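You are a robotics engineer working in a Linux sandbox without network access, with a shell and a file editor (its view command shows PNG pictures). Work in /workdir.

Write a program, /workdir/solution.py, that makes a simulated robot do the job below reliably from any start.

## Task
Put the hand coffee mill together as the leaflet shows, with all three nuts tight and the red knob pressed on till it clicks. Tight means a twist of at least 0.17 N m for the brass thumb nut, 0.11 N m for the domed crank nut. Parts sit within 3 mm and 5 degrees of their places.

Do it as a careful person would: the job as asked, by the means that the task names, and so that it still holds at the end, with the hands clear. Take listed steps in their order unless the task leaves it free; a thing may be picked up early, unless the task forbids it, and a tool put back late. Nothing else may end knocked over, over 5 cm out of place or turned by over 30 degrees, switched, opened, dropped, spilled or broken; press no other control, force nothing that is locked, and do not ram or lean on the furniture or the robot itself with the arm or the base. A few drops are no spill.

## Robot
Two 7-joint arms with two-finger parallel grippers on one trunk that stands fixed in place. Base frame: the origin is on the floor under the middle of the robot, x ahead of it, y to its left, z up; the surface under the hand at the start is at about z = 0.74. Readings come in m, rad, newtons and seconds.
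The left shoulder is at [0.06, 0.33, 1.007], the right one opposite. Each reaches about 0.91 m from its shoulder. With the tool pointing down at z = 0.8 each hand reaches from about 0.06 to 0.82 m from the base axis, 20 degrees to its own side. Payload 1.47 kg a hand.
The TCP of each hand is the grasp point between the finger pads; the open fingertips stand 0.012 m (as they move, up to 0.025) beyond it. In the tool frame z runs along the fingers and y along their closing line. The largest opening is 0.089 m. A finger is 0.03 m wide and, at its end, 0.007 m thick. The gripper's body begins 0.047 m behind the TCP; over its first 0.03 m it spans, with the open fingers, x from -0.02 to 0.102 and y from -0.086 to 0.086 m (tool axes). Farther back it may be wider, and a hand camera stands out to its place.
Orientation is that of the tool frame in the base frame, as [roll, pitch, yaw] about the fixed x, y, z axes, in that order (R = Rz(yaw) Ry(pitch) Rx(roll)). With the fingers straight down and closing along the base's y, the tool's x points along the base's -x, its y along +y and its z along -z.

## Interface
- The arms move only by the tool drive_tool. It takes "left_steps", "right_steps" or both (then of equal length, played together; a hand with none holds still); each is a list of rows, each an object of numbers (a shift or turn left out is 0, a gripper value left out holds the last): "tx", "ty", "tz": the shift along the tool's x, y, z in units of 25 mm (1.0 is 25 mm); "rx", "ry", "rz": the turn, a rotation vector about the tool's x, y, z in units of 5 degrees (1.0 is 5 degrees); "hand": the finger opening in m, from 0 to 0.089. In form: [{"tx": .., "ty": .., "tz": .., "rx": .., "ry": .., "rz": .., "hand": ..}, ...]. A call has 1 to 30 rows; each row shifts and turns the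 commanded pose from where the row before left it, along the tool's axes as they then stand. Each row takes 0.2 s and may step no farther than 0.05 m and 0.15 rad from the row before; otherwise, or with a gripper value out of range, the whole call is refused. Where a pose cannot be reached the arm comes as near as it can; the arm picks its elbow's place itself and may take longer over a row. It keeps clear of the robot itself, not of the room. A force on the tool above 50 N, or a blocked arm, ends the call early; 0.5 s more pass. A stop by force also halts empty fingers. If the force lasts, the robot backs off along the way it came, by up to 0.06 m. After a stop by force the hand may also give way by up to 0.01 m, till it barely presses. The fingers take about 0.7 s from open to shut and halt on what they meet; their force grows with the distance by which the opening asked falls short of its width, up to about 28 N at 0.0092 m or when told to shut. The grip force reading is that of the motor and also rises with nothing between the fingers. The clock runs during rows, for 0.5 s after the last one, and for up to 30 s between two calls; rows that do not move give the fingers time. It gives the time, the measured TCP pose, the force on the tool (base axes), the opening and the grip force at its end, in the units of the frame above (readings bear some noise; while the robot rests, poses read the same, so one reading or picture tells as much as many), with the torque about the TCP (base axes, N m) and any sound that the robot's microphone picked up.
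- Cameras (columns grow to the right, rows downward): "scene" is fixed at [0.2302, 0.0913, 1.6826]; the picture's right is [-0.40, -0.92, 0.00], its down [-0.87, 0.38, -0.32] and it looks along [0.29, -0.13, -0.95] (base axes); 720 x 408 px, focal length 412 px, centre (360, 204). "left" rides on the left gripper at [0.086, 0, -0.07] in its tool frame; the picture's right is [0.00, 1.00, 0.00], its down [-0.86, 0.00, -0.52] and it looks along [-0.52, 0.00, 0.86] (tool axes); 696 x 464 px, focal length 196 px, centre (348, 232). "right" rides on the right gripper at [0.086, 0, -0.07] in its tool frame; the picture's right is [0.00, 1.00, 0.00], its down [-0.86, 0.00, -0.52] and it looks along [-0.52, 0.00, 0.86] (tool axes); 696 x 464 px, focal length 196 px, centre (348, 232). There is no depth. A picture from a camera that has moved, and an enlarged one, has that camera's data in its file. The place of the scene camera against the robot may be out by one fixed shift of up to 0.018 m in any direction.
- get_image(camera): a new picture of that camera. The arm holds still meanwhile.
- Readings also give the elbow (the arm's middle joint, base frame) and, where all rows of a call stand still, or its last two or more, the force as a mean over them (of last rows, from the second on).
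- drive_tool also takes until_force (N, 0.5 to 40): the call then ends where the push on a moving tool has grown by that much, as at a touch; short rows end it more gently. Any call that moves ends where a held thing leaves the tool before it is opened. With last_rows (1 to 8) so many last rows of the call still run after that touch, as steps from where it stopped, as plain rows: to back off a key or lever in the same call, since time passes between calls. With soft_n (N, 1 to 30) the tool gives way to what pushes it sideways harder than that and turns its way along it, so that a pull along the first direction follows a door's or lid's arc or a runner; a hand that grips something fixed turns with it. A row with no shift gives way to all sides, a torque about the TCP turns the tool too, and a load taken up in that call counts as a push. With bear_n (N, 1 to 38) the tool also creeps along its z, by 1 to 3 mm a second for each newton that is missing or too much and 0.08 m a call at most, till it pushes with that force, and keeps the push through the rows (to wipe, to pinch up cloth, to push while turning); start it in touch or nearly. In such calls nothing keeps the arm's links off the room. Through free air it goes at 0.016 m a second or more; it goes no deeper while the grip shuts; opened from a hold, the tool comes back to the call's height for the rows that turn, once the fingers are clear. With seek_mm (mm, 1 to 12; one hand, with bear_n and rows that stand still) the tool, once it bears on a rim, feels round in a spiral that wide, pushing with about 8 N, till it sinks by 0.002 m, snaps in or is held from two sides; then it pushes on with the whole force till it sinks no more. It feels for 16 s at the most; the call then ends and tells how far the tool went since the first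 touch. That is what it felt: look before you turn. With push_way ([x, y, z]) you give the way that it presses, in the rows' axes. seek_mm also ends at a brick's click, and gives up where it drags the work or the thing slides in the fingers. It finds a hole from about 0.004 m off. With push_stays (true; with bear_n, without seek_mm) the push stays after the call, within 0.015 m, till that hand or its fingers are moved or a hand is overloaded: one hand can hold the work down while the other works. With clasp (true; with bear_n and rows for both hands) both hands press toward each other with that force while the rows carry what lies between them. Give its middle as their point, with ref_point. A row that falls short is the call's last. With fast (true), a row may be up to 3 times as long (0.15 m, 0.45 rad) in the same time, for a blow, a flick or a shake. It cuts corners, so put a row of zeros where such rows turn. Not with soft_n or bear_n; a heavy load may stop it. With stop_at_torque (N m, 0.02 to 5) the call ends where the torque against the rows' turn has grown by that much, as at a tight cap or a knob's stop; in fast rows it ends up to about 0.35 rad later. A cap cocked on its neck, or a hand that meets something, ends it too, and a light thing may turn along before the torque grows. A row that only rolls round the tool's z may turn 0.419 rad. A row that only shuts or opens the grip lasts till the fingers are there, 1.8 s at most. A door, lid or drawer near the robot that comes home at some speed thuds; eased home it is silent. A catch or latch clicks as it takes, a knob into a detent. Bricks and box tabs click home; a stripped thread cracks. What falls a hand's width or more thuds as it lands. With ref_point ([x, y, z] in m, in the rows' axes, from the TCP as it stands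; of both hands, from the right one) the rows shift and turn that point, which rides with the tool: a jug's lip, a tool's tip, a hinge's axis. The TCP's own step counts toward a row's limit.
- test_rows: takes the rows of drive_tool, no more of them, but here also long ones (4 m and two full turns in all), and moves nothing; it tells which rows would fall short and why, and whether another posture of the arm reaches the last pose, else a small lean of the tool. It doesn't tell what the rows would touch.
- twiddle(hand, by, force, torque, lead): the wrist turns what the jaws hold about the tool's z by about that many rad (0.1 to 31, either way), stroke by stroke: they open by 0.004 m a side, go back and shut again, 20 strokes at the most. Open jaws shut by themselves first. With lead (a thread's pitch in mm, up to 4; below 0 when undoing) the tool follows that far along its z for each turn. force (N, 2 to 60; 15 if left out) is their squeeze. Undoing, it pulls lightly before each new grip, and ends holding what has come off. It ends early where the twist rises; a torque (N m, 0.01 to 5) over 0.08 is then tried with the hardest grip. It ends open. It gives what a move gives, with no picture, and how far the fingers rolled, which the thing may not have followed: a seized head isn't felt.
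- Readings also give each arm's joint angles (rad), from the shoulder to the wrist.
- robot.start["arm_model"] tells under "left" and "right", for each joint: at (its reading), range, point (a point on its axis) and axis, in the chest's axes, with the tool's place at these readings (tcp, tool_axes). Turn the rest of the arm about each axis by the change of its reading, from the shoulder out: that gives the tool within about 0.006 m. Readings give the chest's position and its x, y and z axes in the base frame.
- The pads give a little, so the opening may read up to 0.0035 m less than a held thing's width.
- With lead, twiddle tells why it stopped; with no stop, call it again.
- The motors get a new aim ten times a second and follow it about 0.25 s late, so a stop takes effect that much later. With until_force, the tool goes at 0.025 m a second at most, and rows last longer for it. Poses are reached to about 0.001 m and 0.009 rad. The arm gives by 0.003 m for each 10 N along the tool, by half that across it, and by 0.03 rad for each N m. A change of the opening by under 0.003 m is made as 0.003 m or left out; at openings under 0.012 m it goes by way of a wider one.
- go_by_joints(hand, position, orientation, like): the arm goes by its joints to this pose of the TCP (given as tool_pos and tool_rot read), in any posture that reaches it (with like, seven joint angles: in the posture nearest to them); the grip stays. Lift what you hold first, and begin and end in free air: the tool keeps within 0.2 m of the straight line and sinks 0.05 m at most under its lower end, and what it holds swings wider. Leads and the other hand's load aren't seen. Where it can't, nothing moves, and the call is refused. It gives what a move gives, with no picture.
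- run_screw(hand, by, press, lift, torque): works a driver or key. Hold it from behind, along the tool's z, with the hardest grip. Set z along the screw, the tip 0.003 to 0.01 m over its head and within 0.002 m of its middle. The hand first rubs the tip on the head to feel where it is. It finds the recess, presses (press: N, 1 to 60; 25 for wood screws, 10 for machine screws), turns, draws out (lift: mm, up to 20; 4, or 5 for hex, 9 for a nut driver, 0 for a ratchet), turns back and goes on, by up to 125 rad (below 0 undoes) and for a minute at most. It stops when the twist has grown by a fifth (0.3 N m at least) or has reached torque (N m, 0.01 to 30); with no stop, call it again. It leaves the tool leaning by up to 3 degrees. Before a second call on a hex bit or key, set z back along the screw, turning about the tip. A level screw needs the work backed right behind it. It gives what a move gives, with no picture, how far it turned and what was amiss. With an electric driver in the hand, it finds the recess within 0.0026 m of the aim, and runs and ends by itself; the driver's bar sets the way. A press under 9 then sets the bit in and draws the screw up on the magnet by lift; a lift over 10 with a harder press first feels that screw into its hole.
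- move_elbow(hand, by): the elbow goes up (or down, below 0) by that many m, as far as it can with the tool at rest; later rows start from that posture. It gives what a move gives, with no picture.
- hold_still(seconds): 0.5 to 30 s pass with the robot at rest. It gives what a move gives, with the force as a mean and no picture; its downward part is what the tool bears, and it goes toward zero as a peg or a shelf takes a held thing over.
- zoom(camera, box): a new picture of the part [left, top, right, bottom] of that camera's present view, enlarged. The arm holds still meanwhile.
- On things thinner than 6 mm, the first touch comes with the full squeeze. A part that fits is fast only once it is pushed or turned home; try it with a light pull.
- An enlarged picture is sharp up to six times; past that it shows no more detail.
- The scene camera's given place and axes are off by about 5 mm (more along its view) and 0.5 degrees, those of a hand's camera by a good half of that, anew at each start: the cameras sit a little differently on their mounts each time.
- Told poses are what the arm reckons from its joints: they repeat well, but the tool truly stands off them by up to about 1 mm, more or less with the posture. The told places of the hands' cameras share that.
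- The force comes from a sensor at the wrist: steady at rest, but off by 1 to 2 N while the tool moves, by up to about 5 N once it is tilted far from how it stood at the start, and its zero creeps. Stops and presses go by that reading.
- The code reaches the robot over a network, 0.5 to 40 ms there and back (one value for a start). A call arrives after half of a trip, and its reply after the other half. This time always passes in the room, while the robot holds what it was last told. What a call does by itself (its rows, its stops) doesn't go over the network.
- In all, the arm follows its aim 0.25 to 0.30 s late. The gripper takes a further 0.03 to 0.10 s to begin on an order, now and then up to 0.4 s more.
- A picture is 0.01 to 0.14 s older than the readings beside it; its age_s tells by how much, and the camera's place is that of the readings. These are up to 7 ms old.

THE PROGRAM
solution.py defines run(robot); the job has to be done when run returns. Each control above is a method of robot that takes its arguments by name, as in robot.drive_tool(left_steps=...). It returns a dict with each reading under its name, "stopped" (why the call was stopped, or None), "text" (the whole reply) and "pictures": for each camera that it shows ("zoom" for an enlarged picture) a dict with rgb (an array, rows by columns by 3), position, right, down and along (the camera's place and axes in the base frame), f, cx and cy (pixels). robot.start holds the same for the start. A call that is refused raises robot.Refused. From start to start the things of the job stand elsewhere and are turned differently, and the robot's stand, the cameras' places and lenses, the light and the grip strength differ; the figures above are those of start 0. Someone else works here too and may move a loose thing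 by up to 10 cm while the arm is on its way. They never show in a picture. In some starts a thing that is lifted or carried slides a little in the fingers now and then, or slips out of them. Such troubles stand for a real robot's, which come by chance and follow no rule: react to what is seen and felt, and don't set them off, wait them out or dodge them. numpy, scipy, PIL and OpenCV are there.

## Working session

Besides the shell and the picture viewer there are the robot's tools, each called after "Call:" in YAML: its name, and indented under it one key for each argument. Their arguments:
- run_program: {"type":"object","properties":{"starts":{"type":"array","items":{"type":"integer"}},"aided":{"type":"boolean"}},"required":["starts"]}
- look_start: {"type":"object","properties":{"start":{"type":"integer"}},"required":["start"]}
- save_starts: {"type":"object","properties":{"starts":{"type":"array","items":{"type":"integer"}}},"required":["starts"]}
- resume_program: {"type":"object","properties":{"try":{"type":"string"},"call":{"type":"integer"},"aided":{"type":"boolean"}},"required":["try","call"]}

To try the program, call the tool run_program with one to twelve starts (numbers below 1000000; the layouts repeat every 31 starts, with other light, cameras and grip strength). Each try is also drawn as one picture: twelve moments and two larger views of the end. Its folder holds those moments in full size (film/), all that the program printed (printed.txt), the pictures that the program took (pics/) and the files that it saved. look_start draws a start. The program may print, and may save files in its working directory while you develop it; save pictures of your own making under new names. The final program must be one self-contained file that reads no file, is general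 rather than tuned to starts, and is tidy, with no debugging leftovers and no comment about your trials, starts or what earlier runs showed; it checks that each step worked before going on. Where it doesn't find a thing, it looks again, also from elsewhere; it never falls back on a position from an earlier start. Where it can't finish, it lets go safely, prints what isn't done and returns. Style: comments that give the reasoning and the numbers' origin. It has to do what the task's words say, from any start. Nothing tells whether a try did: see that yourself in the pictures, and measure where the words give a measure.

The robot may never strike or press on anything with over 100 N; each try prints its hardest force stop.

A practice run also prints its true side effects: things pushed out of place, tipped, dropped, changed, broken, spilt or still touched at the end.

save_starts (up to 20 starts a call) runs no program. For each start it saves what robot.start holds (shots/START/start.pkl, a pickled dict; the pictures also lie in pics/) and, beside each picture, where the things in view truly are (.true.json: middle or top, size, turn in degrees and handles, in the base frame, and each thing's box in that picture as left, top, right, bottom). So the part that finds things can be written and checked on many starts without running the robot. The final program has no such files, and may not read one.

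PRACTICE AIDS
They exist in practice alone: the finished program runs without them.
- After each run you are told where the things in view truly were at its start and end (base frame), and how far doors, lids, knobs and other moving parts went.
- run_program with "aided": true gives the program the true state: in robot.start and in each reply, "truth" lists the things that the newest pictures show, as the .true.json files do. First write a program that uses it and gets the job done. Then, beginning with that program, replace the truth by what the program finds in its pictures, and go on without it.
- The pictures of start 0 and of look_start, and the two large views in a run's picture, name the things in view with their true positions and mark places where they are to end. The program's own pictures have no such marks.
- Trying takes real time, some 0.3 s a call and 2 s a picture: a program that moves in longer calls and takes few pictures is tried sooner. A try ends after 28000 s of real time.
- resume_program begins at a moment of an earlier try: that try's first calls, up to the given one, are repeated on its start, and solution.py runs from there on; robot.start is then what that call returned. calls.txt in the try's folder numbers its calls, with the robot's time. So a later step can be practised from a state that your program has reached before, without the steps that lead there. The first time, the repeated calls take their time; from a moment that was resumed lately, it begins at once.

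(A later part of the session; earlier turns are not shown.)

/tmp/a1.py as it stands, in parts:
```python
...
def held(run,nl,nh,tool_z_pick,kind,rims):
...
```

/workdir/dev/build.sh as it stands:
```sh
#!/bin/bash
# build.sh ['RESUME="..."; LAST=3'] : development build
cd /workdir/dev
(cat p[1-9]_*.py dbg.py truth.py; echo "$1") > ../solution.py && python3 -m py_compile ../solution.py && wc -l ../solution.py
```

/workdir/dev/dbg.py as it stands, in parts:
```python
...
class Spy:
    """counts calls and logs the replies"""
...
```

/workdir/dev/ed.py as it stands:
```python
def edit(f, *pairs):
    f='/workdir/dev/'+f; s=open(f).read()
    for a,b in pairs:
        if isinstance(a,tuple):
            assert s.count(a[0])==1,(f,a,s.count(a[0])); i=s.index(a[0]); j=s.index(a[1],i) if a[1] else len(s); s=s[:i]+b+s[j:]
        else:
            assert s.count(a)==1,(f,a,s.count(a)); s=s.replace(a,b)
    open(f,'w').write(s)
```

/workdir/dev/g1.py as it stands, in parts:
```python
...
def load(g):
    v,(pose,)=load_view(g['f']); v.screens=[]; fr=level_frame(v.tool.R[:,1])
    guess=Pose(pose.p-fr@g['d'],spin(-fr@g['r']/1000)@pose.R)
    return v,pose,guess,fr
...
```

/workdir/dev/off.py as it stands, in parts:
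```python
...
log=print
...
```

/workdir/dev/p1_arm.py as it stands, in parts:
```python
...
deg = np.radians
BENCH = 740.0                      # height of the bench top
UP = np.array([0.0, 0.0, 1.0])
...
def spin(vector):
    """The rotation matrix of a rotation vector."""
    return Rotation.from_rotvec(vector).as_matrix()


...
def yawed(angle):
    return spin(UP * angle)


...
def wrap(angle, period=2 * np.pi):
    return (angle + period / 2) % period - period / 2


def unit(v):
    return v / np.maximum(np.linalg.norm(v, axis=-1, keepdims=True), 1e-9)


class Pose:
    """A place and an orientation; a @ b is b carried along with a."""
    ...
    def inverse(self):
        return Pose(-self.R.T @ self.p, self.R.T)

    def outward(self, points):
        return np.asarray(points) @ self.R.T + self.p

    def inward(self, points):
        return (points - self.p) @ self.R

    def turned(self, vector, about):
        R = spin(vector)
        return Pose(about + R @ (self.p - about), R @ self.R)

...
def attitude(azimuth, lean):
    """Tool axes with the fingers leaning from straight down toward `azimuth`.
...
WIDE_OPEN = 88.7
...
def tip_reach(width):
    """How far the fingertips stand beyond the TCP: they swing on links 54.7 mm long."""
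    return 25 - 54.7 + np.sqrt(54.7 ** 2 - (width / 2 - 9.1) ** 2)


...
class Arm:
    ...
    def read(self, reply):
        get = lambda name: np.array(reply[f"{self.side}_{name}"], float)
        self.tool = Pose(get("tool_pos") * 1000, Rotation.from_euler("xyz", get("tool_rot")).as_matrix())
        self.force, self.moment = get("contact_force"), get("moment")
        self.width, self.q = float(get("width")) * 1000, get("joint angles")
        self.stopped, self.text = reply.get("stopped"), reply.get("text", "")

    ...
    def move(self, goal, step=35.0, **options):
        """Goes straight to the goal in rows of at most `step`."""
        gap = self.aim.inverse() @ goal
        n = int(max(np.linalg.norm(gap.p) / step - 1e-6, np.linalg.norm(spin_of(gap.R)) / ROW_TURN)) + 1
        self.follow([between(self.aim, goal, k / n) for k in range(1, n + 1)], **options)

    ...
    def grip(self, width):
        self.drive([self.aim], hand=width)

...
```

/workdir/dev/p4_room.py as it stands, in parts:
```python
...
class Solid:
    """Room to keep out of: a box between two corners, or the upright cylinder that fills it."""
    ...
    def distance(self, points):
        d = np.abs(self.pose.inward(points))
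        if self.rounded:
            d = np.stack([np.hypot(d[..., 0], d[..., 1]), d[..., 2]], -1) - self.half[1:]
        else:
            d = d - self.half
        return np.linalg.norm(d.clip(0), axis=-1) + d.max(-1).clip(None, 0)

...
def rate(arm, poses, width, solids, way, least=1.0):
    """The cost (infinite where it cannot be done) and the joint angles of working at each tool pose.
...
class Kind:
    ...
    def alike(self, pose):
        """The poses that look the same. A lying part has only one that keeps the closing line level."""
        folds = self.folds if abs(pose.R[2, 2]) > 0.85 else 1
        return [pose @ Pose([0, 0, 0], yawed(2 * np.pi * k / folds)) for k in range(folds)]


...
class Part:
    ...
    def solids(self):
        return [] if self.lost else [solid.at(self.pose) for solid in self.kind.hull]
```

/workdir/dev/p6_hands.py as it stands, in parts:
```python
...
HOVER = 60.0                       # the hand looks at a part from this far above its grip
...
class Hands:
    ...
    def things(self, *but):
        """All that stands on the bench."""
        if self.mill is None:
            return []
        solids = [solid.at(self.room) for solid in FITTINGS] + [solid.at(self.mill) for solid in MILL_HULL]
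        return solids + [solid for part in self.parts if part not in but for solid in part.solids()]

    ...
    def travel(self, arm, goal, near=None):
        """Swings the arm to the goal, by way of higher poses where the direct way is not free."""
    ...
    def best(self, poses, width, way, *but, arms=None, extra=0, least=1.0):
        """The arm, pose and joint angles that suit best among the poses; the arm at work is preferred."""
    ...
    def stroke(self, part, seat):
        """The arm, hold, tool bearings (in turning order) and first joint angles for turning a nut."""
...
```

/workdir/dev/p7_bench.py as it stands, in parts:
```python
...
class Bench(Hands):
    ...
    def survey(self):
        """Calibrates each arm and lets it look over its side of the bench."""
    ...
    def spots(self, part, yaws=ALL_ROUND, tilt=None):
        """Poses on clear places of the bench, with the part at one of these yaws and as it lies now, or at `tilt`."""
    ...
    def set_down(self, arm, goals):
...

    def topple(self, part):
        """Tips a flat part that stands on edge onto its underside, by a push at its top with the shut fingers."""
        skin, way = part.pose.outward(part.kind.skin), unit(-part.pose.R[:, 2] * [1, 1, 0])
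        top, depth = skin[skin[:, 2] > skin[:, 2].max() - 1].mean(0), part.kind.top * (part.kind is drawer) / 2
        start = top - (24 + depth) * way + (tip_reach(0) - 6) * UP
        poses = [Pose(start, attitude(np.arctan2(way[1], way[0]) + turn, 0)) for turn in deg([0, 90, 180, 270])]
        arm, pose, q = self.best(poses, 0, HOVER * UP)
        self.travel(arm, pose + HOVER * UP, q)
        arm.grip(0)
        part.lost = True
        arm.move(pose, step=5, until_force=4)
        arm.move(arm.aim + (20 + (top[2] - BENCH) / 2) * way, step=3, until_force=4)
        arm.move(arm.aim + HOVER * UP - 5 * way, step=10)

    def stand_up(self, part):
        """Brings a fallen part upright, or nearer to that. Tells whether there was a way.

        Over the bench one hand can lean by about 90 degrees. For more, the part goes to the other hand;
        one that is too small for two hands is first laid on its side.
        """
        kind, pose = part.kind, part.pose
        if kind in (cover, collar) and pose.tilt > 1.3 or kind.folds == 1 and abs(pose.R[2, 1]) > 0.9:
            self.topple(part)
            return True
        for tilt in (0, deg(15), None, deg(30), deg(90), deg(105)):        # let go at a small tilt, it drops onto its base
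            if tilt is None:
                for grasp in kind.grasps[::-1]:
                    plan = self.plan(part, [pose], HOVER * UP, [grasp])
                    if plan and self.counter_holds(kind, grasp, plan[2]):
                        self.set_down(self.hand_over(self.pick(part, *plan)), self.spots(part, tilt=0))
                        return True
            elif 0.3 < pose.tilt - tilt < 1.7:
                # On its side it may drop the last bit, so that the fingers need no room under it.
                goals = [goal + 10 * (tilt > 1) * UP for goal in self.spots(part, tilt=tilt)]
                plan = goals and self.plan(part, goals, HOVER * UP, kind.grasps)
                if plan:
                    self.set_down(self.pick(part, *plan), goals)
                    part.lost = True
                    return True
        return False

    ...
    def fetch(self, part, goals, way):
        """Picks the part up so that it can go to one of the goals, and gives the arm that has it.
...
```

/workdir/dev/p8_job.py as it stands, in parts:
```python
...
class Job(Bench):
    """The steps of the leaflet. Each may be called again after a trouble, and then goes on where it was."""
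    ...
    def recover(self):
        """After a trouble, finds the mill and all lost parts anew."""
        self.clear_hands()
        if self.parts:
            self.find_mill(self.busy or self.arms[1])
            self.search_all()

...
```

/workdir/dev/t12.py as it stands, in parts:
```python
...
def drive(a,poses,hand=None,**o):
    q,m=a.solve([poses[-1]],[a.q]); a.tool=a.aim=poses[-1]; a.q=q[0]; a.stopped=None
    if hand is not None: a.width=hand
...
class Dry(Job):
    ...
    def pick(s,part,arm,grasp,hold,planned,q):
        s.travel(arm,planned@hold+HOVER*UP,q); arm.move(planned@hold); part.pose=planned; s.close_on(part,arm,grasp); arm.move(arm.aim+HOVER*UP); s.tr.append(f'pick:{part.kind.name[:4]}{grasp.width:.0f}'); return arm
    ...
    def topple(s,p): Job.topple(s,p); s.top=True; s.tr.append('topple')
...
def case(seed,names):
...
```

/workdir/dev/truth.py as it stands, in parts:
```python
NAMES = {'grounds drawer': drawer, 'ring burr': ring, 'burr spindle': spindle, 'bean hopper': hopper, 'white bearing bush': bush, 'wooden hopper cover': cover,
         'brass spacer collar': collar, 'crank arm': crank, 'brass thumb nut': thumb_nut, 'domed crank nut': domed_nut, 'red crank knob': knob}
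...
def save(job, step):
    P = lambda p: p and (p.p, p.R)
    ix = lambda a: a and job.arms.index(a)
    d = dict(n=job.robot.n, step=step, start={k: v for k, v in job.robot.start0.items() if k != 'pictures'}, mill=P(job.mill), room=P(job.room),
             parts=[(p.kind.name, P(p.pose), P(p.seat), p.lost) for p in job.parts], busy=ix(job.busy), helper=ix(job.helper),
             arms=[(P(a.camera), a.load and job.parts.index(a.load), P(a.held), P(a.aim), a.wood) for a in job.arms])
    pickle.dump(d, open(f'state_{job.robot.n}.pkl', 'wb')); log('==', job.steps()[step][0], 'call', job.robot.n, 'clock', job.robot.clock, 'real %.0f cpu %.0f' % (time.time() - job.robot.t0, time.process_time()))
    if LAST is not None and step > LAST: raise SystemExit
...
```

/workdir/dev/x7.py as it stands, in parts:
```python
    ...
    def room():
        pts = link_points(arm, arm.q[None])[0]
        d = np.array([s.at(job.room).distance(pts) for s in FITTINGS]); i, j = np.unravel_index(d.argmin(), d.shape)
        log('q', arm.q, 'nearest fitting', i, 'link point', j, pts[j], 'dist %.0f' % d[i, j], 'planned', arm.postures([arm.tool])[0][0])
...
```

```bash
cd /workdir; cat > /tmp/e.py <<'EOF'
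from ed import edit
edit('p7_bench.py',
(("    def topple(self, part):", "        self.travel(arm, pose + HOVER * UP, q)\n        arm.grip(0)\n        part.lost = True\n        arm.move(pose, step=5"), '''    def topple(self, part):
        """Tips a flat part that stands on edge onto its underside, by a push at its top. Tells whether there was room."""
        skin, way = part.pose.outward(part.kind.skin), unit(-part.pose.R[:, 2] * [1, 1, 0])
        top, depth = skin[skin[:, 2] > skin[:, 2].max() - 1].mean(0), part.kind.top * (part.kind is drawer) / 2
        start = top - (24 + depth) * way - 5 * UP
        turns = [attitude(np.arctan2(way[1], way[0]) + turn, lean) for turn in deg([0, 90, 180, 270]) for lean in deg([0, 20])]
        try:
            arm, pose, q = self.best([Pose(start - tip_reach(0) * R[:, 2], R) for R in turns], 0, HOVER * UP)
        except Trouble:
            return False
'''),
("""        arm.move(arm.aim + HOVER * UP - 5 * way, step=10)
""", """        arm.move(arm.aim + HOVER * UP - 5 * way, step=10)
        return True
"""),
("""            self.topple(part)
            return True
""", """            return self.topple(part)
"""))
EOF
PYTHONPATH=/workdir/dev python3 /tmp/e.py; sed -i 's/def topple(s,p): Job.topple(s,p); s.top=True; s.tr.append(.topple.)/def topple(s,p): s.top=Job.topple(s,p); s.tr.append("topple%d"%s.top); return s.top/' dev/t12.py
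cat > dev/x9.py <<'EOF'
names = {v: k for k, v in NAMES.items()}
def truth_of(spy, name, near):
    ts = [t for t in spy.last.get('truth') or [] if t['name'] == name]
    return min(ts, key=lambda t: np.linalg.norm(np.array(t['centre']) * 1000 - near), default=None)
def tightness(job, part):
    seat = part.pose.p + 2 * UP
    arm, hold, bearings, q = job.stroke(part, seat); at = lambda b: Pose(seat, yawed(b)) @ hold
    job.travel(arm, at(bearings[0]) + 25 * UP, q); arm.grip(34); arm.move(at(bearings[0]), step=4, until_force=5)
    arm.drive([arm.aim] * 3); m0, f0 = arm.moment, arm.force
    arm.grip(0)
    for k in range(14):
        arm.drive([at(bearings[0] - deg(1.2) * k)] + [at(bearings[0] - deg(1.2) * k)] * 3)
        tz = (arm.moment - m0 + np.cross((arm.tool.p - seat) / 1000, arm.force - f0))[2]
        t, b = truth_of(job.robot, names[part.kind], seat), truth_of(job.robot, 'coffee mill box', seat)
        log('TIGHT', part.kind.name, k, 'hand %.1f torque %.3f' % (np.degrees(wrap((arm.tool @ hold.inverse()).yaw - bearings[0])), tz), 'nut', t and t['yaw'], 'box', b and b['yaw'])
        if tz > 0.33: break
    arm.grip(34); arm.move(arm.aim + 40 * UP, step=10)
SEATS = {drawer: (Pose([-87, 0, 13]), np.array([-74, 0, 5.]))}
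for k, x, y, z, w, d in [(ring,0,0,73,0,13),(spindle,0,0,56,0,41),(hopper,0,0,85,-45,99),(thumb_nut,-49.4,49.4,96.5,0,7),(bush,0,0,126,0,58),(cover,0,0,135,0,49),(collar,0,0,149,0,35),(crank,0,0,159.5,-50,25),(domed_nut,0,0,179,0,6),(knob,0,-80,169.5,0,26)]:
    SEATS[k] = (Pose([x, y, z], yawed(deg(w))), (d + 9) * UP)
def throw(job, arm, mode, rng):
    part = arm.load; kind = part.kind
    for _ in range(12):
        while True:
            at = np.array([rng.uniform(-200, 30), rng.uniform(-150, 150), 0])
            if 85 < np.linalg.norm(at) < (130 if mode == 'near' else 230): break
        R = {'flip': spin([np.pi, 0, 0]), 'roll': spin([rng.choice([-1, 1]) * np.pi / 2, 0, 0]), 'tip': spin([0, rng.choice([-1, 1]) * np.pi / 2, 0])}.get(mode, spin(rng.normal(0, 0.35, 3)))
        for z in ((30, 50, 80, 110, 140, 170) if mode != 'fly' else (rng.uniform(120, 200),)):
            tools = [Pose(job.mill.outward(at + z * UP), yawed(y) @ R) @ Pose(-kind.middle) @ arm.held.inverse() for y in deg(np.arange(0, 360, 20))]
            if min(x.distance((tools[0] @ arm.held).p) for x in job.things(part)) < 0: continue
            cost, q = rate(arm, tools, arm.grasp.opening + 6, job.solids(arm, part) + [Solid((0, -900, 0), (1200, 900, BENCH))], 0 * UP, 8)
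            for k in np.argsort(cost)[:3]:
                skin = (tools[k] @ arm.held).outward(kind.skin)
                if np.isfinite(cost[k]) and skin[:, 2].min() > BENCH + 8 and min(x.distance(skin).min() for x in job.things(part)) > 6:
                    try: job.travel(arm, tools[k], q[k])
                    except Trouble:
                        if not arm.load: return
                        continue
                    arm.load = None; part.pose, part.lost = arm.tool @ arm.held, True
                    arm.grip(arm.grasp.opening + 6)
                    if abs(arm.tool.R[2, 1]) > 0.5: arm.drive([arm.aim - 40 * arm.aim.R[:, 2]] ); arm.grip(WIDE_OPEN); arm.move(arm.aim.turned(0.7 * unit(np.cross(UP, arm.aim.R[:, 2])), arm.aim.p) + 60 * UP)
                    arm.read(job.robot.hold_still(seconds=2)); return
    job.set_down(arm, job.spots(part))
def drops(robot):
    spy = Spy(robot); job = Job(spy); job.survey(); save(job, 1)
    rng = np.random.default_rng(int(abs(robot.start['left_tool_pos'][0]) * 1e6 + abs(job.mill.p[0]) * 100) % 100000)
    cases = CASES(rng)
    for kind, mode in cases:
        if spy.clock > LIMIT: break
        part = job.part(kind); seat, way = SEATS[kind]
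        if part.lost: continue
        try:
            plan = job.plan(part, [part.pose], HOVER * UP, kind.grasps[:1])
            if not plan: continue
            throw(job, job.pick(part, *plan), mode, rng)
        except Trouble as e: log('TROUBLE throwing', e)
        n0 = spy.n; log('CASE', kind.name, mode, 'from', job.mill.inward(part.middle).round())
        for troubles in range(4):
            try:
                job.recover(); save(job, 1)
                if not troubles: log('LIES', kind.name, job.mill.inward(part.middle).round(), 'tilt %.0f' % np.degrees(part.pose.tilt))
                arm = job.fetch(part, kind.alike(job.mill @ seat), way)
                job.set_down(arm, job.spots(part, tilt=0) if kind is not knob else job.spots(part))
                log('DONE', kind.name, mode, 'calls', spy.n - n0); break
            except Exception as e:
                log('TROUBLE', e, '' if isinstance(e, Trouble) else 'CRASH ' + __import__('traceback').format_exc())
                if 'not to be seen' in str(e): break
        else: log('FAILED', kind.name, mode)
        if part.lost: job.parts.remove(part); cases[:] = [c if c[0] is not kind else (knob, 'fly') for c in cases]
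normal = run
def run(robot):
    d = pickle.load(open('/workdir/runs/048_start104/state_0.pkl', 'rb'))['start']
    if np.allclose(d['left_tool_pos'], robot.start['left_tool_pos'], atol=1e-3) and np.allclose(d['right_tool_pos'], robot.start['right_tool_pos'], atol=1e-3):
        screw = Job.screw
        def tested(job, part, *a): screw(job, part, *a); tightness(job, part)
        Job.screw = tested
        return normal(robot)
    drops(robot)
EOF
dev/build.sh "$(cat dev/x9.py)
LIMIT = 1000
def CASES(rng):
    big = [(crank, 'flip'), (drawer, 'flip'), (hopper, 'flip'), (ring, 'flip'), (crank, 'roll'), (drawer, 'roll'), (hopper, 'roll'), (spindle, 'tip'), (crank, 'near'), (drawer, 'near'), (cover, 'near'), (collar, 'tip'), (bush, 'tip'), (thumb_nut, 'near')]
    return [big[k] for k in rng.permutation(len(big))]
"; cd dev; export OMP_NUM_THREADS=1; python3 - <<'EOF'
import t12
for s in (25,31,33,39): t12.case(s,['cran','draw','ring'])
EOF
```

```text
2266 ../solution.py
25 drawer [ 64. -50. 118.] tilt 90 topple1 drag FAIL no hand has room at [789. -35. 803.] 3s
31 drawer [-23.  32. 118.] tilt 90 topple1 drag FAIL no hand has room at [652.  -3. 802.] 4s
33 crank [-44. 139.  12.] tilt 90 topple0 drag topple1 pick:cran25 pick:cran25 ok 8s
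39 crank [72. 56. 97.] tilt 90 topple1 pick:cran25 ok 1s
```

Call:
run_program:
  starts: [104,124,125,126,127,128,130,132]
  aided: true

```text
start 104: the program ran to its end; ended at 1137 s after 629 calls; force stops 0; side effects: none; picture: runs/049_start104/film.png
truly, at the start (base frame, m): grounds drawer middle [0.661, 0.149, 0.759], turned -53.0 degrees; ring burr middle [0.45, 0.005, 0.752], turned 15.0 degrees; burr spindle middle [0.81, -0.279, 0.816], turned -98.0 degrees; bean hopper middle [0.688, -0.17, 0.765], turned -45.0 degrees; white bearing bush middle [0.57, -0.279, 0.751], turned 112.0 degrees; wooden hopper cover middle [0.788, 0.144, 0.745], turned -96.0 degrees; brass spacer collar middle [0.574, -0.005, 0.745], turned -99.0 degrees; crank arm middle [0.482, -0.112, 0.753], turned -71.0 degrees; brass thumb nut middle [0.511, 0.08, 0.749], turned -107.0 degrees; brass thumb nut middle [0.521, 0.137, 0.749], turned -88.0 degrees; domed crank nut middle [0.477, 0.157, 0.751], turned 62.0 degrees; red crank knob middle [0.535, -0.223, 0.754], turned 91.0 degrees; black handwheel middle [0.548, 0.248, 0.746], turned -90.0 degrees; black handwheel middle [0.624, 0.248, 0.746], turned -90.0 degrees; coffee mill box middle [0.71, -0.035, 0.791], turned -90.0 degrees; black handwheel middle [0.7, 0.248, 0.746], turned -90.0 degrees
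truly, at the end (base frame, m): grounds drawer middle [0.686, -0.035, 0.771], turned -91.0 degrees; ring burr middle [0.717, -0.036, 0.825], turned 172.0 degrees; burr spindle middle [0.716, -0.037, 0.86], turned -98.0 degrees; bean hopper middle [0.717, -0.036, 0.85], turned -91.0 degrees; white bearing bush middle [0.716, -0.037, 0.877], turned 123.0 degrees; wooden hopper cover middle [0.717, -0.037, 0.88], turned -109.0 degrees; brass spacer collar middle [0.717, -0.037, 0.894], turned -95.0 degrees; crank arm middle [0.714, -0.076, 0.911], turned -93.0 degrees; brass thumb nut middle [0.765, -0.086, 0.841], turned -150.0 degrees; brass thumb nut middle [0.669, 0.014, 0.84], turned -93.0 degrees; domed crank nut middle [0.716, -0.038, 0.922], turned 32.0 degrees; red crank knob middle [0.711, -0.118, 0.925], turned -153.0 degrees; white stone filter middle [0.453, -0.532, 0.757], turned -90.0 degrees; blue index cap middle [0.512, 0.428, 0.747], turned -90.0 degrees; red index cap middle [0.512, 0.488, 0.747], turned -90.0 degrees; coffee carafe middle [0.538, -0.532, 0.776], turned -90.0 degrees
lead the drawer into its slot: the drawer has moved
lead the drawer into its slot: the drawer has moved
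lead the drawer into its slot: the drawer has moved
the mill is put together

start 124: the program ran to its end; ended at 1344 s after 570 calls; force stops 0; side effects: none; picture: runs/049_start124/film.png
truly, at the start (base frame, m): grounds drawer middle [0.565, 0.121, 0.759], turned -101.0 degrees; ring burr middle [0.43, -0.003, 0.752], turned 39.0 degrees; burr spindle middle [0.743, -0.24, 0.816], turned -90.0 degrees; bean hopper middle [0.632, -0.179, 0.765], turned -48.0 degrees; white bearing bush middle [0.414, -0.152, 0.751], turned -171.0 degrees; wooden hopper cover middle [0.706, 0.134, 0.745], turned -4.0 degrees; brass spacer collar middle [0.464, 0.169, 0.745], turned 39.0 degrees; crank arm middle [0.343, 0.128, 0.753], turned -159.0 degrees; brass thumb nut middle [0.544, 0.039, 0.749], turned -114.0 degrees; brass thumb nut middle [0.491, -0.143, 0.749], turned -144.0 degrees; domed crank nut middle [0.493, 0.041, 0.751], turned -115.0 degrees; red crank knob middle [0.659, -0.299, 0.754], turned 169.0 degrees; black handwheel middle [0.498, 0.248, 0.746], turned -90.0 degrees; black handwheel middle [0.574, 0.248, 0.746], turned -90.0 degrees; coffee mill box middle [0.66, -0.035, 0.791], turned -90.0 degrees
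truly, at the end (base frame, m): grounds drawer middle [0.5, -0.112, 0.769], turned -156.0 degrees; ring burr middle [0.35, -0.081, 0.752], turned 12.0 degrees; burr spindle middle [0.743, -0.24, 0.816], turned -90.0 degrees; bean hopper middle [0.632, -0.179, 0.765], turned -48.0 degrees; white bearing bush middle [0.414, -0.152, 0.751], turned -171.0 degrees; wooden hopper cover middle [0.706, 0.134, 0.745], turned -4.0 degrees; brass spacer collar middle [0.464, 0.169, 0.745], turned 39.0 degrees; crank arm middle [0.343, 0.128, 0.753], turned -159.0 degrees; brass thumb nut middle [0.544, 0.039, 0.749], turned -114.0 degrees; brass thumb nut middle [0.491, -0.143, 0.749], turned -143.0 degrees; domed crank nut middle [0.493, 0.041, 0.751], turned -115.0 degrees; red crank knob middle [0.659, -0.299, 0.754], turned 169.0 degrees; coffee mill box middle [0.66, -0.035, 0.791], turned -90.0 degrees; white stone filter middle [0.403, -0.532, 0.757], turned -90.0 degrees; drip tower stand middle [0.533, -0.395, 0.854], turned -90.0 degrees; black handwheel middle [0.498, 0.248, 0.746], turned -90.0 degrees

start 125: the program ran to its end; ended at 2344 s after 683 calls; force stops 0; side effects: none; picture: runs/049_start125/film.png
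truly, at the start (base frame, m): grounds drawer middle [0.635, 0.197, 0.759], turned -52.0 degrees; ring burr middle [0.558, -0.021, 0.752], turned -24.0 degrees; burr spindle middle [0.794, -0.19, 0.816], turned -91.0 degrees; bean hopper middle [0.688, -0.12, 0.765], turned -45.0 degrees; white bearing bush middle [0.734, -0.252, 0.751], turned 88.0 degrees; wooden hopper cover middle [0.75, 0.156, 0.745], turned 2.0 degrees; brass spacer collar middle [0.518, 0.198, 0.745], turned -58.0 degrees; crank arm middle [0.516, -0.114, 0.753], turned 172.0 degrees; brass thumb nut middle [0.557, 0.095, 0.749], turned 163.0 degrees; brass thumb nut middle [0.444, 0.104, 0.749], turned 95.0 degrees; domed crank nut middle [0.428, -0.14, 0.751], turned 12.0 degrees; red crank knob middle [0.545, -0.232, 0.754], turned 80.0 degrees; black handwheel middle [0.548, 0.298, 0.746], turned -90.0 degrees; drip tower stand middle [0.583, -0.345, 0.854], turned -90.0 degrees; black handwheel middle [0.624, 0.298, 0.746], turned -90.0 degrees; coffee mill box middle [0.71, 0.015, 0.791], turned -90.0 degrees
truly, at the end (base frame, m): grounds drawer middle [0.542, -0.128, 0.757], turned 59.0 degrees; ring burr middle [0.558, -0.021, 0.752], turned -24.0 degrees; burr spindle middle [0.794, -0.19, 0.816], turned -91.0 degrees; bean hopper middle [0.343, -0.227, 0.765], turned -136.0 degrees; white bearing bush middle [0.468, -0.161, 0.751], turned -104.0 degrees; wooden hopper cover middle [0.75, 0.156, 0.745], turned 2.0 degrees; brass spacer collar middle [0.518, 0.198, 0.745], turned -58.0 degrees; crank arm middle [0.415, -0.016, 0.753], turned 179.0 degrees; brass thumb nut middle [0.557, 0.095, 0.749], turned 163.0 degrees; brass thumb nut middle [0.444, 0.104, 0.749], turned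 95.0 degrees; domed crank nut middle [0.428, -0.14, 0.751], turned 12.0 degrees; red crank knob middle [0.545, -0.232, 0.754], turned 80.0 degrees; coffee mill box middle [0.71, 0.015, 0.791], turned -90.0 degrees; spindle rest middle [0.794, -0.19, 0.753], turned -91.0 degrees; coffee mill leaflet middle [0.937, 0.03, 0.873], turned -90.0 degrees; white stone filter middle [0.453, -0.482, 0.757], turned -90.0 degrees

start 126: the program ran to its end; ended at 1031 s after 257 calls; force stops 0; side effects: none; picture: runs/049_start126/film.png
truly, at the start (base frame, m): grounds drawer middle [0.454, 0.125, 0.759], turned -28.0 degrees; ring burr middle [0.651, -0.297, 0.752], turned 173.0 degrees; burr spindle middle [0.743, -0.24, 0.816], turned -90.0 degrees; bean hopper middle [0.638, -0.17, 0.765], turned -45.0 degrees; white bearing bush middle [0.608, 0.124, 0.751], turned -135.0 degrees; wooden hopper cover middle [0.694, 0.152, 0.745], turned -94.0 degrees; brass spacer collar middle [0.401, -0.137, 0.745], turned -1.0 degrees; crank arm middle [0.496, -0.031, 0.753], turned -85.0 degrees; brass thumb nut middle [0.451, -0.195, 0.749], turned -124.0 degrees; brass thumb nut middle [0.403, 0.0, 0.749], turned -22.0 degrees; domed crank nut middle [0.517, -0.144, 0.751], turned -157.0 degrees; red crank knob middle [0.441, -0.072, 0.754], turned -56.0 degrees; black handwheel middle [0.498, 0.248, 0.746], turned -90.0 degrees; black handwheel middle [0.574, 0.248, 0.746], turned -90.0 degrees; black handwheel middle [0.65, 0.248, 0.746], turned -90.0 degrees; coffee mill box middle [0.66, -0.035, 0.791], turned -90.0 degrees
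truly, at the end (base frame, m): grounds drawer middle [0.454, 0.125, 0.759], turned -28.0 degrees; ring burr middle [0.651, -0.297, 0.752], turned 173.0 degrees; burr spindle middle [0.743, -0.24, 0.816], turned -90.0 degrees; bean hopper middle [0.635, -0.174, 0.765], turned -42.0 degrees; white bearing bush middle [0.619, 0.166, 0.751], turned -136.0 degrees; wooden hopper cover middle [0.696, 0.156, 0.746], turned -95.0 degrees; brass spacer collar middle [0.401, -0.137, 0.745], turned -1.0 degrees; crank arm middle [0.636, 0.146, 0.76], turned 34.0 degrees; brass thumb nut middle [0.451, -0.195, 0.749], turned -124.0 degrees; brass thumb nut middle [0.403, 0.0, 0.749], turned -22.0 degrees; domed crank nut middle [0.517, -0.144, 0.751], turned -157.0 degrees; red crank knob middle [0.441, -0.072, 0.754], turned -56.0 degrees; coffee mill box middle [0.66, -0.035, 0.791], turned -90.0 degrees; blue index cap middle [0.462, 0.428, 0.747], turned -90.0 degrees; red index cap middle [0.462, 0.488, 0.747], turned -90.0 degrees; green index cap middle [0.462, 0.548, 0.747], turned -90.0 degrees

start 127: the program ran to its end; ended at 1046 s after 470 calls; force stops 0; side effects: none; picture: runs/049_start127/film.png
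truly, at the start (base frame, m): grounds drawer middle [0.55, 0.219, 0.759], turned -12.0 degrees; ring burr middle [0.504, -0.05, 0.752], turned 135.0 degrees; burr spindle middle [0.743, -0.14, 0.816], turned -90.0 degrees; bean hopper middle [0.638, -0.07, 0.765], turned -45.0 degrees; white bearing bush middle [0.404, -0.063, 0.751], turned -179.0 degrees; wooden hopper cover middle [0.707, 0.197, 0.745], turned -82.0 degrees; brass spacer collar middle [0.672, 0.266, 0.745], turned 8.0 degrees; crank arm middle [0.468, 0.113, 0.753], turned -84.0 degrees; brass thumb nut middle [0.414, 0.037, 0.749], turned 74.0 degrees; brass thumb nut middle [0.372, 0.144, 0.749], turned -28.0 degrees; domed crank nut middle [0.461, 0.011, 0.751], turned -92.0 degrees; red crank knob middle [0.336, -0.103, 0.754], turned 156.0 degrees; black handwheel middle [0.498, 0.348, 0.746], turned -90.0 degrees; black handwheel middle [0.574, 0.348, 0.746], turned -90.0 degrees; drip tower stand middle [0.533, -0.295, 0.854], turned -90.0 degrees; black handwheel middle [0.65, 0.348, 0.746], turned -90.0 degrees
truly, at the end (base frame, m): grounds drawer middle [0.542, 0.218, 0.759], turned -20.0 degrees; ring burr middle [0.292, -0.184, 0.752], turned -100.0 degrees; burr spindle middle [0.287, 0.162, 0.804], turned 101.0 degrees; bean hopper middle [0.288, 0.042, 0.765], turned 90.0 degrees; white bearing bush middle [0.544, -0.134, 0.751], turned 176.0 degrees; wooden hopper cover middle [0.73, 0.183, 0.745], turned -85.0 degrees; brass spacer collar middle [0.654, 0.312, 0.745], turned -54.0 degrees; crank arm middle [0.564, 0.015, 0.763], turned 140.0 degrees; brass thumb nut middle [0.414, 0.037, 0.749], turned 74.0 degrees; brass thumb nut middle [0.372, 0.144, 0.749], turned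 -28.0 degrees; domed crank nut middle [0.461, 0.011, 0.751], turned -92.0 degrees; red crank knob middle [0.336, -0.103, 0.754], turned 156.0 degrees; coffee mill box middle [0.66, 0.065, 0.791], turned -90.0 degrees; black handwheel middle [0.498, 0.348, 0.746], turned -90.0 degrees; blue index cap middle [0.462, 0.528, 0.747], turned -90.0 degrees; spindle rest middle [0.743, -0.14, 0.753], turned -90.0 degrees

start 128: the program ran to its end; ended at 1181 s after 328 calls; force stops 0; side effects: none; picture: runs/049_start128/film.png
truly, at the start (base frame, m): grounds drawer middle [0.602, 0.219, 0.759], turned -23.0 degrees; ring burr middle [0.495, -0.176, 0.752], turned -171.0 degrees; burr spindle middle [0.793, -0.14, 0.816], turned -90.0 degrees; bean hopper middle [0.682, -0.077, 0.765], turned -50.0 degrees; white bearing bush middle [0.467, 0.042, 0.751], turned -41.0 degrees; wooden hopper cover middle [0.763, 0.212, 0.745], turned 80.0 degrees; brass spacer collar middle [0.51, 0.111, 0.745], turned 97.0 degrees; crank arm middle [0.454, 0.192, 0.753], turned 38.0 degrees; brass thumb nut middle [0.354, 0.185, 0.749], turned 104.0 degrees; brass thumb nut middle [0.473, -0.031, 0.749], turned -31.0 degrees; domed crank nut middle [0.746, -0.211, 0.751], turned 101.0 degrees; red crank knob middle [0.52, -0.097, 0.754], turned 95.0 degrees; black handwheel middle [0.548, 0.348, 0.746], turned -90.0 degrees; black handwheel middle [0.624, 0.348, 0.746], turned -90.0 degrees; black handwheel middle [0.7, 0.348, 0.746], turned -90.0 degrees; pressure gauge middle [0.748, 0.433, 0.768], turned -90.0 degrees
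truly, at the end (base frame, m): grounds drawer middle [0.735, 0.164, 0.767], turned -94.0 degrees; ring burr middle [0.495, -0.176, 0.752], turned -171.0 degrees; burr spindle middle [0.793, -0.14, 0.816], turned -90.0 degrees; bean hopper middle [0.696, -0.064, 0.765], turned -40.0 degrees; white bearing bush middle [0.467, 0.042, 0.751], turned -41.0 degrees; wooden hopper cover middle [0.763, 0.218, 0.745], turned 84.0 degrees; brass spacer collar middle [0.51, 0.111, 0.745], turned 97.0 degrees; crank arm middle [0.648, -0.073, 0.752], turned 130.0 degrees; brass thumb nut middle [0.354, 0.185, 0.749], turned 104.0 degrees; brass thumb nut middle [0.473, -0.031, 0.749], turned -31.0 degrees; domed crank nut middle [0.746, -0.211, 0.751], turned 101.0 degrees; red crank knob middle [0.52, -0.097, 0.754], turned 95.0 degrees; coffee mill box middle [0.71, 0.065, 0.791], turned -90.0 degrees; drip tower stand middle [0.583, -0.295, 0.854], turned -90.0 degrees; blue index cap middle [0.512, 0.528, 0.747], turned -90.0 degrees; black handwheel middle [0.548, 0.348, 0.746], turned -90.0 degrees

start 130: the program ran to its end; ended at 1039 s after 354 calls; force stops 0; side effects: none; picture: runs/049_start130/film.png
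truly, at the start (base frame, m): grounds drawer middle [0.617, 0.052, 0.759], turned -93.0 degrees; ring burr middle [0.365, -0.167, 0.752], turned 87.0 degrees; burr spindle middle [0.743, -0.29, 0.816], turned -90.0 degrees; bean hopper middle [0.638, -0.22, 0.765], turned -45.0 degrees; white bearing bush middle [0.417, -0.23, 0.751], turned -146.0 degrees; wooden hopper cover middle [0.722, 0.097, 0.745], turned -89.0 degrees; brass spacer collar middle [0.426, -0.077, 0.745], turned -42.0 degrees; crank arm middle [0.518, 0.031, 0.753], turned 80.0 degrees; brass thumb nut middle [0.432, 0.005, 0.749], turned -150.0 degrees; brass thumb nut middle [0.422, 0.066, 0.749], turned 49.0 degrees; domed crank nut middle [0.507, -0.134, 0.751], turned 171.0 degrees; red crank knob middle [0.513, -0.274, 0.754], turned 39.0 degrees; black handwheel middle [0.498, 0.198, 0.746], turned -90.0 degrees; black handwheel middle [0.574, 0.198, 0.746], turned -90.0 degrees; black handwheel middle [0.65, 0.198, 0.746], turned -90.0 degrees; drip tower stand middle [0.533, -0.445, 0.854], turned -90.0 degrees
truly, at the end (base frame, m):

start 132: the program ran to its end; ended at 4831 s after 1030 calls; force stops 0; side effects: none; picture: runs/049_start132/film.png
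truly, at the start (base frame, m): grounds drawer middle [0.438, 0.151, 0.759], turned 82.0 degrees; ring burr middle [0.435, -0.283, 0.752], turned -89.0 degrees; burr spindle middle [0.743, -0.24, 0.816], turned -90.0 degrees; bean hopper middle [0.638, -0.17, 0.765], turned -45.0 degrees; white bearing bush middle [0.51, -0.141, 0.751], turned 168.0 degrees; wooden hopper cover middle [0.717, 0.099, 0.745], turned -23.0 degrees; brass spacer collar middle [0.632, 0.104, 0.745], turned -70.0 degrees; crank arm middle [0.497, 0.056, 0.753], turned -16.0 degrees; brass thumb nut middle [0.347, -0.127, 0.749], turned -77.0 degrees; brass thumb nut middle [0.499, -0.085, 0.749], turned 64.0 degrees; domed crank nut middle [0.658, -0.298, 0.751], turned 56.0 degrees; red crank knob middle [0.435, -0.085, 0.754], turned -69.0 degrees; black handwheel middle [0.498, 0.248, 0.746], turned -90.0 degrees; black handwheel middle [0.574, 0.248, 0.746], turned -90.0 degrees; coffee mill box middle [0.66, -0.035, 0.791], turned -90.0 degrees; drip tower stand middle [0.533, -0.395, 0.854], turned -90.0 degrees
truly, at the end (base frame, m): grounds drawer middle [0.438, 0.151, 0.759], turned 82.0 degrees; ring burr middle [0.435, -0.283, 0.752], turned -89.0 degrees; burr spindle middle [0.743, -0.24, 0.816], turned -90.0 degrees; bean hopper middle [0.665, -0.186, 0.765], turned -58.0 degrees; white bearing bush middle [0.416, -0.135, 0.752], turned 37.0 degrees; wooden hopper cover middle [0.717, 0.099, 0.745], turned -23.0 degrees; brass spacer collar middle [0.632, 0.104, 0.745], turned -70.0 degrees; crank arm middle [0.628, -0.197, 0.752], turned -118.0 degrees; brass thumb nut middle [0.347, -0.127, 0.749], turned -77.0 degrees; brass thumb nut middle [0.499, -0.085, 0.749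], turned 64.0 degrees; domed crank nut middle [0.658, -0.298, 0.751], turned 56.0 degrees; red crank knob middle [0.398, -0.096, 0.754], turned -160.0 degrees; grounds cylinder middle [0.588, -0.532, 0.781], turned -90.0 degrees; three-armed plate middle [0.702, -0.405, 0.746], turned -90.0 degrees; blue water reservoir middle [0.588, -0.62, 0.792], turned -90.0 degrees; drip tower stand middle [0.533, -0.395, 0.854], turned -90.0 degrees
```

```bash
cd /workdir; grep TIGHT runs/049_start104/log.txt | cut -c7-; for s in 124 125 126 127 128 130 132; do echo "=== $s"; grep -E "^(CASE|LIES|DONE|FAILED|TROUBLE|drag|hand over)" runs/049_start$s/log.txt | sed -E 's/ +/ /g; s/(hand over [a-z]+ [0-9.]{4}).*/\1/' | cut -c1-90 | uniq -c | sed 's/^ *1 //' | tr '\n' '|' | sed 's/|CASE/\nCASE/g'; echo; done
```

```text
thumb nut 0 hand 0.2 torque 0.163 nut -89.0 box -90.0
thumb nut 1 hand -0.8 torque 0.225 nut -90.0 box -90.0
thumb nut 2 hand -2.0 torque 0.186 nut -90.0 box -90.0
thumb nut 3 hand -3.1 torque 0.275 nut -90.0 box -90.0
thumb nut 4 hand -4.7 torque 0.228 nut -90.0 box -90.0
thumb nut 5 hand -5.8 torque 0.226 nut -91.0 box -90.0
thumb nut 6 hand -7.1 torque 0.192 nut -91.0 box -90.0
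thumb nut 7 hand -8.3 torque 0.285 nut -91.0 box -90.0
thumb nut 8 hand -9.6 torque 0.170 nut -91.0 box -90.0
thumb nut 9 hand -10.7 torque 0.174 nut -91.0 box -90.0
thumb nut 10 hand -12.0 torque 0.188 nut -92.0 box -90.0
thumb nut 11 hand -13.2 torque 0.173 nut -92.0 box -90.0
thumb nut 12 hand -14.4 torque 0.074 nut -92.0 box -90.0
thumb nut 13 hand -15.8 torque 0.044 nut -92.0 box -90.0
thumb nut 0 hand 0.2 torque 0.043 nut -149.0 box -91.0
thumb nut 1 hand -1.0 torque 0.074 nut -149.0 box -91.0
thumb nut 2 hand -2.2 torque 0.167 nut -149.0 box -91.0
thumb nut 3 hand -3.6 torque 0.188 nut -149.0 box -91.0
thumb nut 4 hand -4.4 torque 0.110 nut -149.0 box -91.0
thumb nut 5 hand -5.8 torque 0.187 nut -150.0 box -91.0
thumb nut 6 hand -7.2 torque 0.074 nut -150.0 box -91.0
thumb nut 7 hand -8.0 torque 0.085 nut -150.0 box -91.0
thumb nut 8 hand -9.6 torque 0.131 nut -150.0 box -91.0
thumb nut 9 hand -10.7 torque 0.093 nut -150.0 box -91.0
thumb nut 10 hand -11.7 torque 0.043 nut -150.0 box -91.0
thumb nut 11 hand -13.0 torque 0.081 nut -150.0 box -91.0
thumb nut 12 hand -14.2 torque 0.057 nut -150.0 box -91.0
thumb nut 13 hand -15.5 torque 0.057 nut -150.0 box -91.0
domed nut 0 hand 0.1 torque 0.002 nut 28.0 box -91.0
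domed nut 1 hand -1.2 torque 0.051 nut 27.0 box -91.0
domed nut 2 hand -2.1 torque 0.071 nut 26.0 box -91.0
domed nut 3 hand -3.3 torque 0.097 nut 25.0 box -91.0
domed nut 4 hand -4.6 torque 0.112 nut 24.0 box -91.0
domed nut 5 hand -6.0 torque 0.105 nut 23.0 box -91.0
domed nut 6 hand -6.8 torque 0.106 nut 22.0 box -91.0
domed nut 7 hand -8.1 torque 0.145 nut 21.0 box -91.0
domed nut 8 hand -9.5 torque 0.113 nut 21.0 box -91.0
domed nut 9 hand -10.7 torque 0.128 nut 21.0 box -91.0
domed nut 10 hand -11.8 torque 0.119 nut 21.0 box -91.0
domed nut 11 hand -13.1 torque 0.120 nut 21.0 box -91.0
domed nut 12 hand -14.3 torque 0.070 nut 21.0 box -91.0
domed nut 13 hand -15.2 torque 0.048 nut 22.0 box -91.0
=== 124
CASE drawer roll from [-177. 64. 110.]|LIES drawer [-44. 34. 103.] tilt 86|TROUBLE the drawer has moved |TROUBLE the drawer is not where it was |drag drawer [ 0. 50. 0.] [632.61 -17.74 907.39]|      2 TROUBLE the drawer has moved |FAILED drawer roll
CASE ring burr flip from [-320. -46. 12.]|LIES ring burr [-320. -47. 12.] tilt 0|      3 TROUBLE the fingers cannot get at the ring burr |TROUBLE the ring burr is not where it was |FAILED ring burr flip|
=== 125
CASE crank flip from [-305. -32. 13.]|LIES crank [-305. -32. 13.] tilt 0|DONE crank flip calls 21
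CASE drawer flip from [-380. 163. 19.]|LIES drawer [-381. 163. 19.] tilt 0|DONE drawer flip calls 19
CASE hopper roll from [-162. -71. 80.]|LIES hopper [-141. -114. 31.] tilt 4|DONE hopper roll calls 30
CASE bush tip from [-125. -126. 140.]|TROUBLE the bush is not to be seen 
CASE drawer roll from [-167. -26. 109.]|LIES drawer [-122. -98. 25.] tilt 9|DONE drawer roll calls 27
CASE drawer near from [-101. -53. 140.]|LIES drawer [-27. -19. 159.] tilt 178|TROUBLE the drawer is not where it was |drag drawer [-50. 0. 0.] [695.47 -13.49 981.21]|      3 TROUBLE the fingers cannot get at the drawer |FAILED drawer near|
=== 126
CASE crank near from [-77. 71. 111.]|LIES crank [-8. 60. 79.] tilt 91|drag crank [-35.36 35.36 0. ] [665.44 21.87 927.69]|drag crank [-46.19 -19.13 0. ] [ 657.59 -121.76 859.09]|drag crank [-46.19 -19.13 0. ] [ 671.97 -115.2 860.75]|drag crank [-46.19 -19.13 0. ] [ 659.88 -121.38 859.09]|drag crank [-35.36 -35.36 0. ] [ 664.18 -110.51 878.57]|drag crank [-46.19 -19.13 0. ] [665.16 -93.19 923.68]|TROUBLE the fingers cannot get at the crank |      3 TROUBLE no hand has room at [ 679. -104. 801.] |FAILED crank near|
=== 127
CASE hopper roll from [-36. -85. 140.]|LIES hopper [-32. -55. 110.] tilt 0|DONE hopper roll calls 41
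CASE hopper flip from [-382. -26. 25.]|LIES hopper [-383. -24. 25.] tilt 0|DONE hopper flip calls 19
CASE crank flip from [-214. -215. 13.]|LIES crank [-214. -216. 13.] tilt 0|DONE crank flip calls 20
CASE spindle tip from [-35. 143. 110.]|LIES spindle [-60. 167. 11.] tilt 95|hand over left 3.48|DONE spindle tip calls 62
CASE ring burr flip from [-125. -154. 12.]|LIES ring burr [-124. -156. 12.] tilt 0|TROUBLE the ring burr slipped out of the fingers |DONE ring burr flip calls 47
CASE bush tip from [-41. 137. 80.]|LIES bush [ 26. 252. 12.] tilt 179|hand over right 3.42|DONE bush tip calls 82
CASE crank roll from [-117. -55. 80.]|LIES crank [ 11. -79. 12.] tilt 90|      4 TROUBLE no hand has room at [700. -5. 779.] |FAILED crank roll|
=== 128
CASE drawer near from [-35. 106. 110.]|LIES drawer [ 45. -1. 150.] tilt 90|      2 TROUBLE the drawer has moved |TROUBLE the drawer is not where it was |TROUBLE the drawer has moved |FAILED drawer near|TROUBLE throwing the crank is not between the fingers
CASE crank near from [-264. 128. 14.]|LIES crank [-231. 175. 14.] tilt 0|DONE crank near calls 35
CASE crank roll from [-87. -69. 141.]|LIES crank [-104. -134. 12.] tilt 90|      4 TROUBLE no hand has room at [800. 74. 861.] |FAILED crank roll|
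=== 130
CASE thumb nut near from [-101. -4. 50.]|LIES thumb nut [-129. 48. 12.] tilt 88|DONE thumb nut near calls 79
CASE collar tip from [-157. 5. 80.]|LIES collar [-193. 6. 5.] tilt 0|DONE collar tip calls 28
CASE crank near from [-36. 89. 111.]|LIES crank [22. 96. 18.] tilt 0|drag crank [-50. 0. 0.] [692.15 15.56 783.9 ]|drag crank [-50. 0. 0.] [705.77 19.22 782.25]|drag crank [-50. 0. 0.] [603.62 8.98 796.49]|drag crank [-50. 0. 0.] [591.12 2.46 801.09]|drag crank [-50. 0. 0.] [591.56 2.45 801.17]|DONE crank near calls 121|TROUBLE throwing the drawer is not where it was
CASE drawer roll from [-50. 136. 19.]|LIES drawer [-85. 147. 19.] tilt 0|DONE drawer roll calls 36|
=== 132
CASE crank roll from [-125. -109. 110.]|LIES crank [ -87. -144. 11.] tilt 91|drag crank [-46.19 19.13 0. ] [ 611.29 -188.56 863.86]|drag crank [-46.19 19.13 0. ] [ 611.14 -188.26 861.7 ]|drag crank [-46.19 19.13 0. ] [ 607.02 -166.36 863.77]|drag crank [19.13 46.19 0. ] [743.14 -27.79 860.43]|drag crank [ 0. 50. 0.] [671.65 21.51 927.38]|TROUBLE the fingers cannot get at the crank |drag crank [-46.19 19.13 0. ] [663.05 21.24 926.45]|drag crank [-35.36 35.36 0. ] [666.11 21.83 927.92]|drag crank [19.13 46.19 0. ] [744.01 -29.12 869.23]|drag crank [ 0. 50. 0.] [678.35 21.86 926.74]|TROUBLE the crank is not to be seen |
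```

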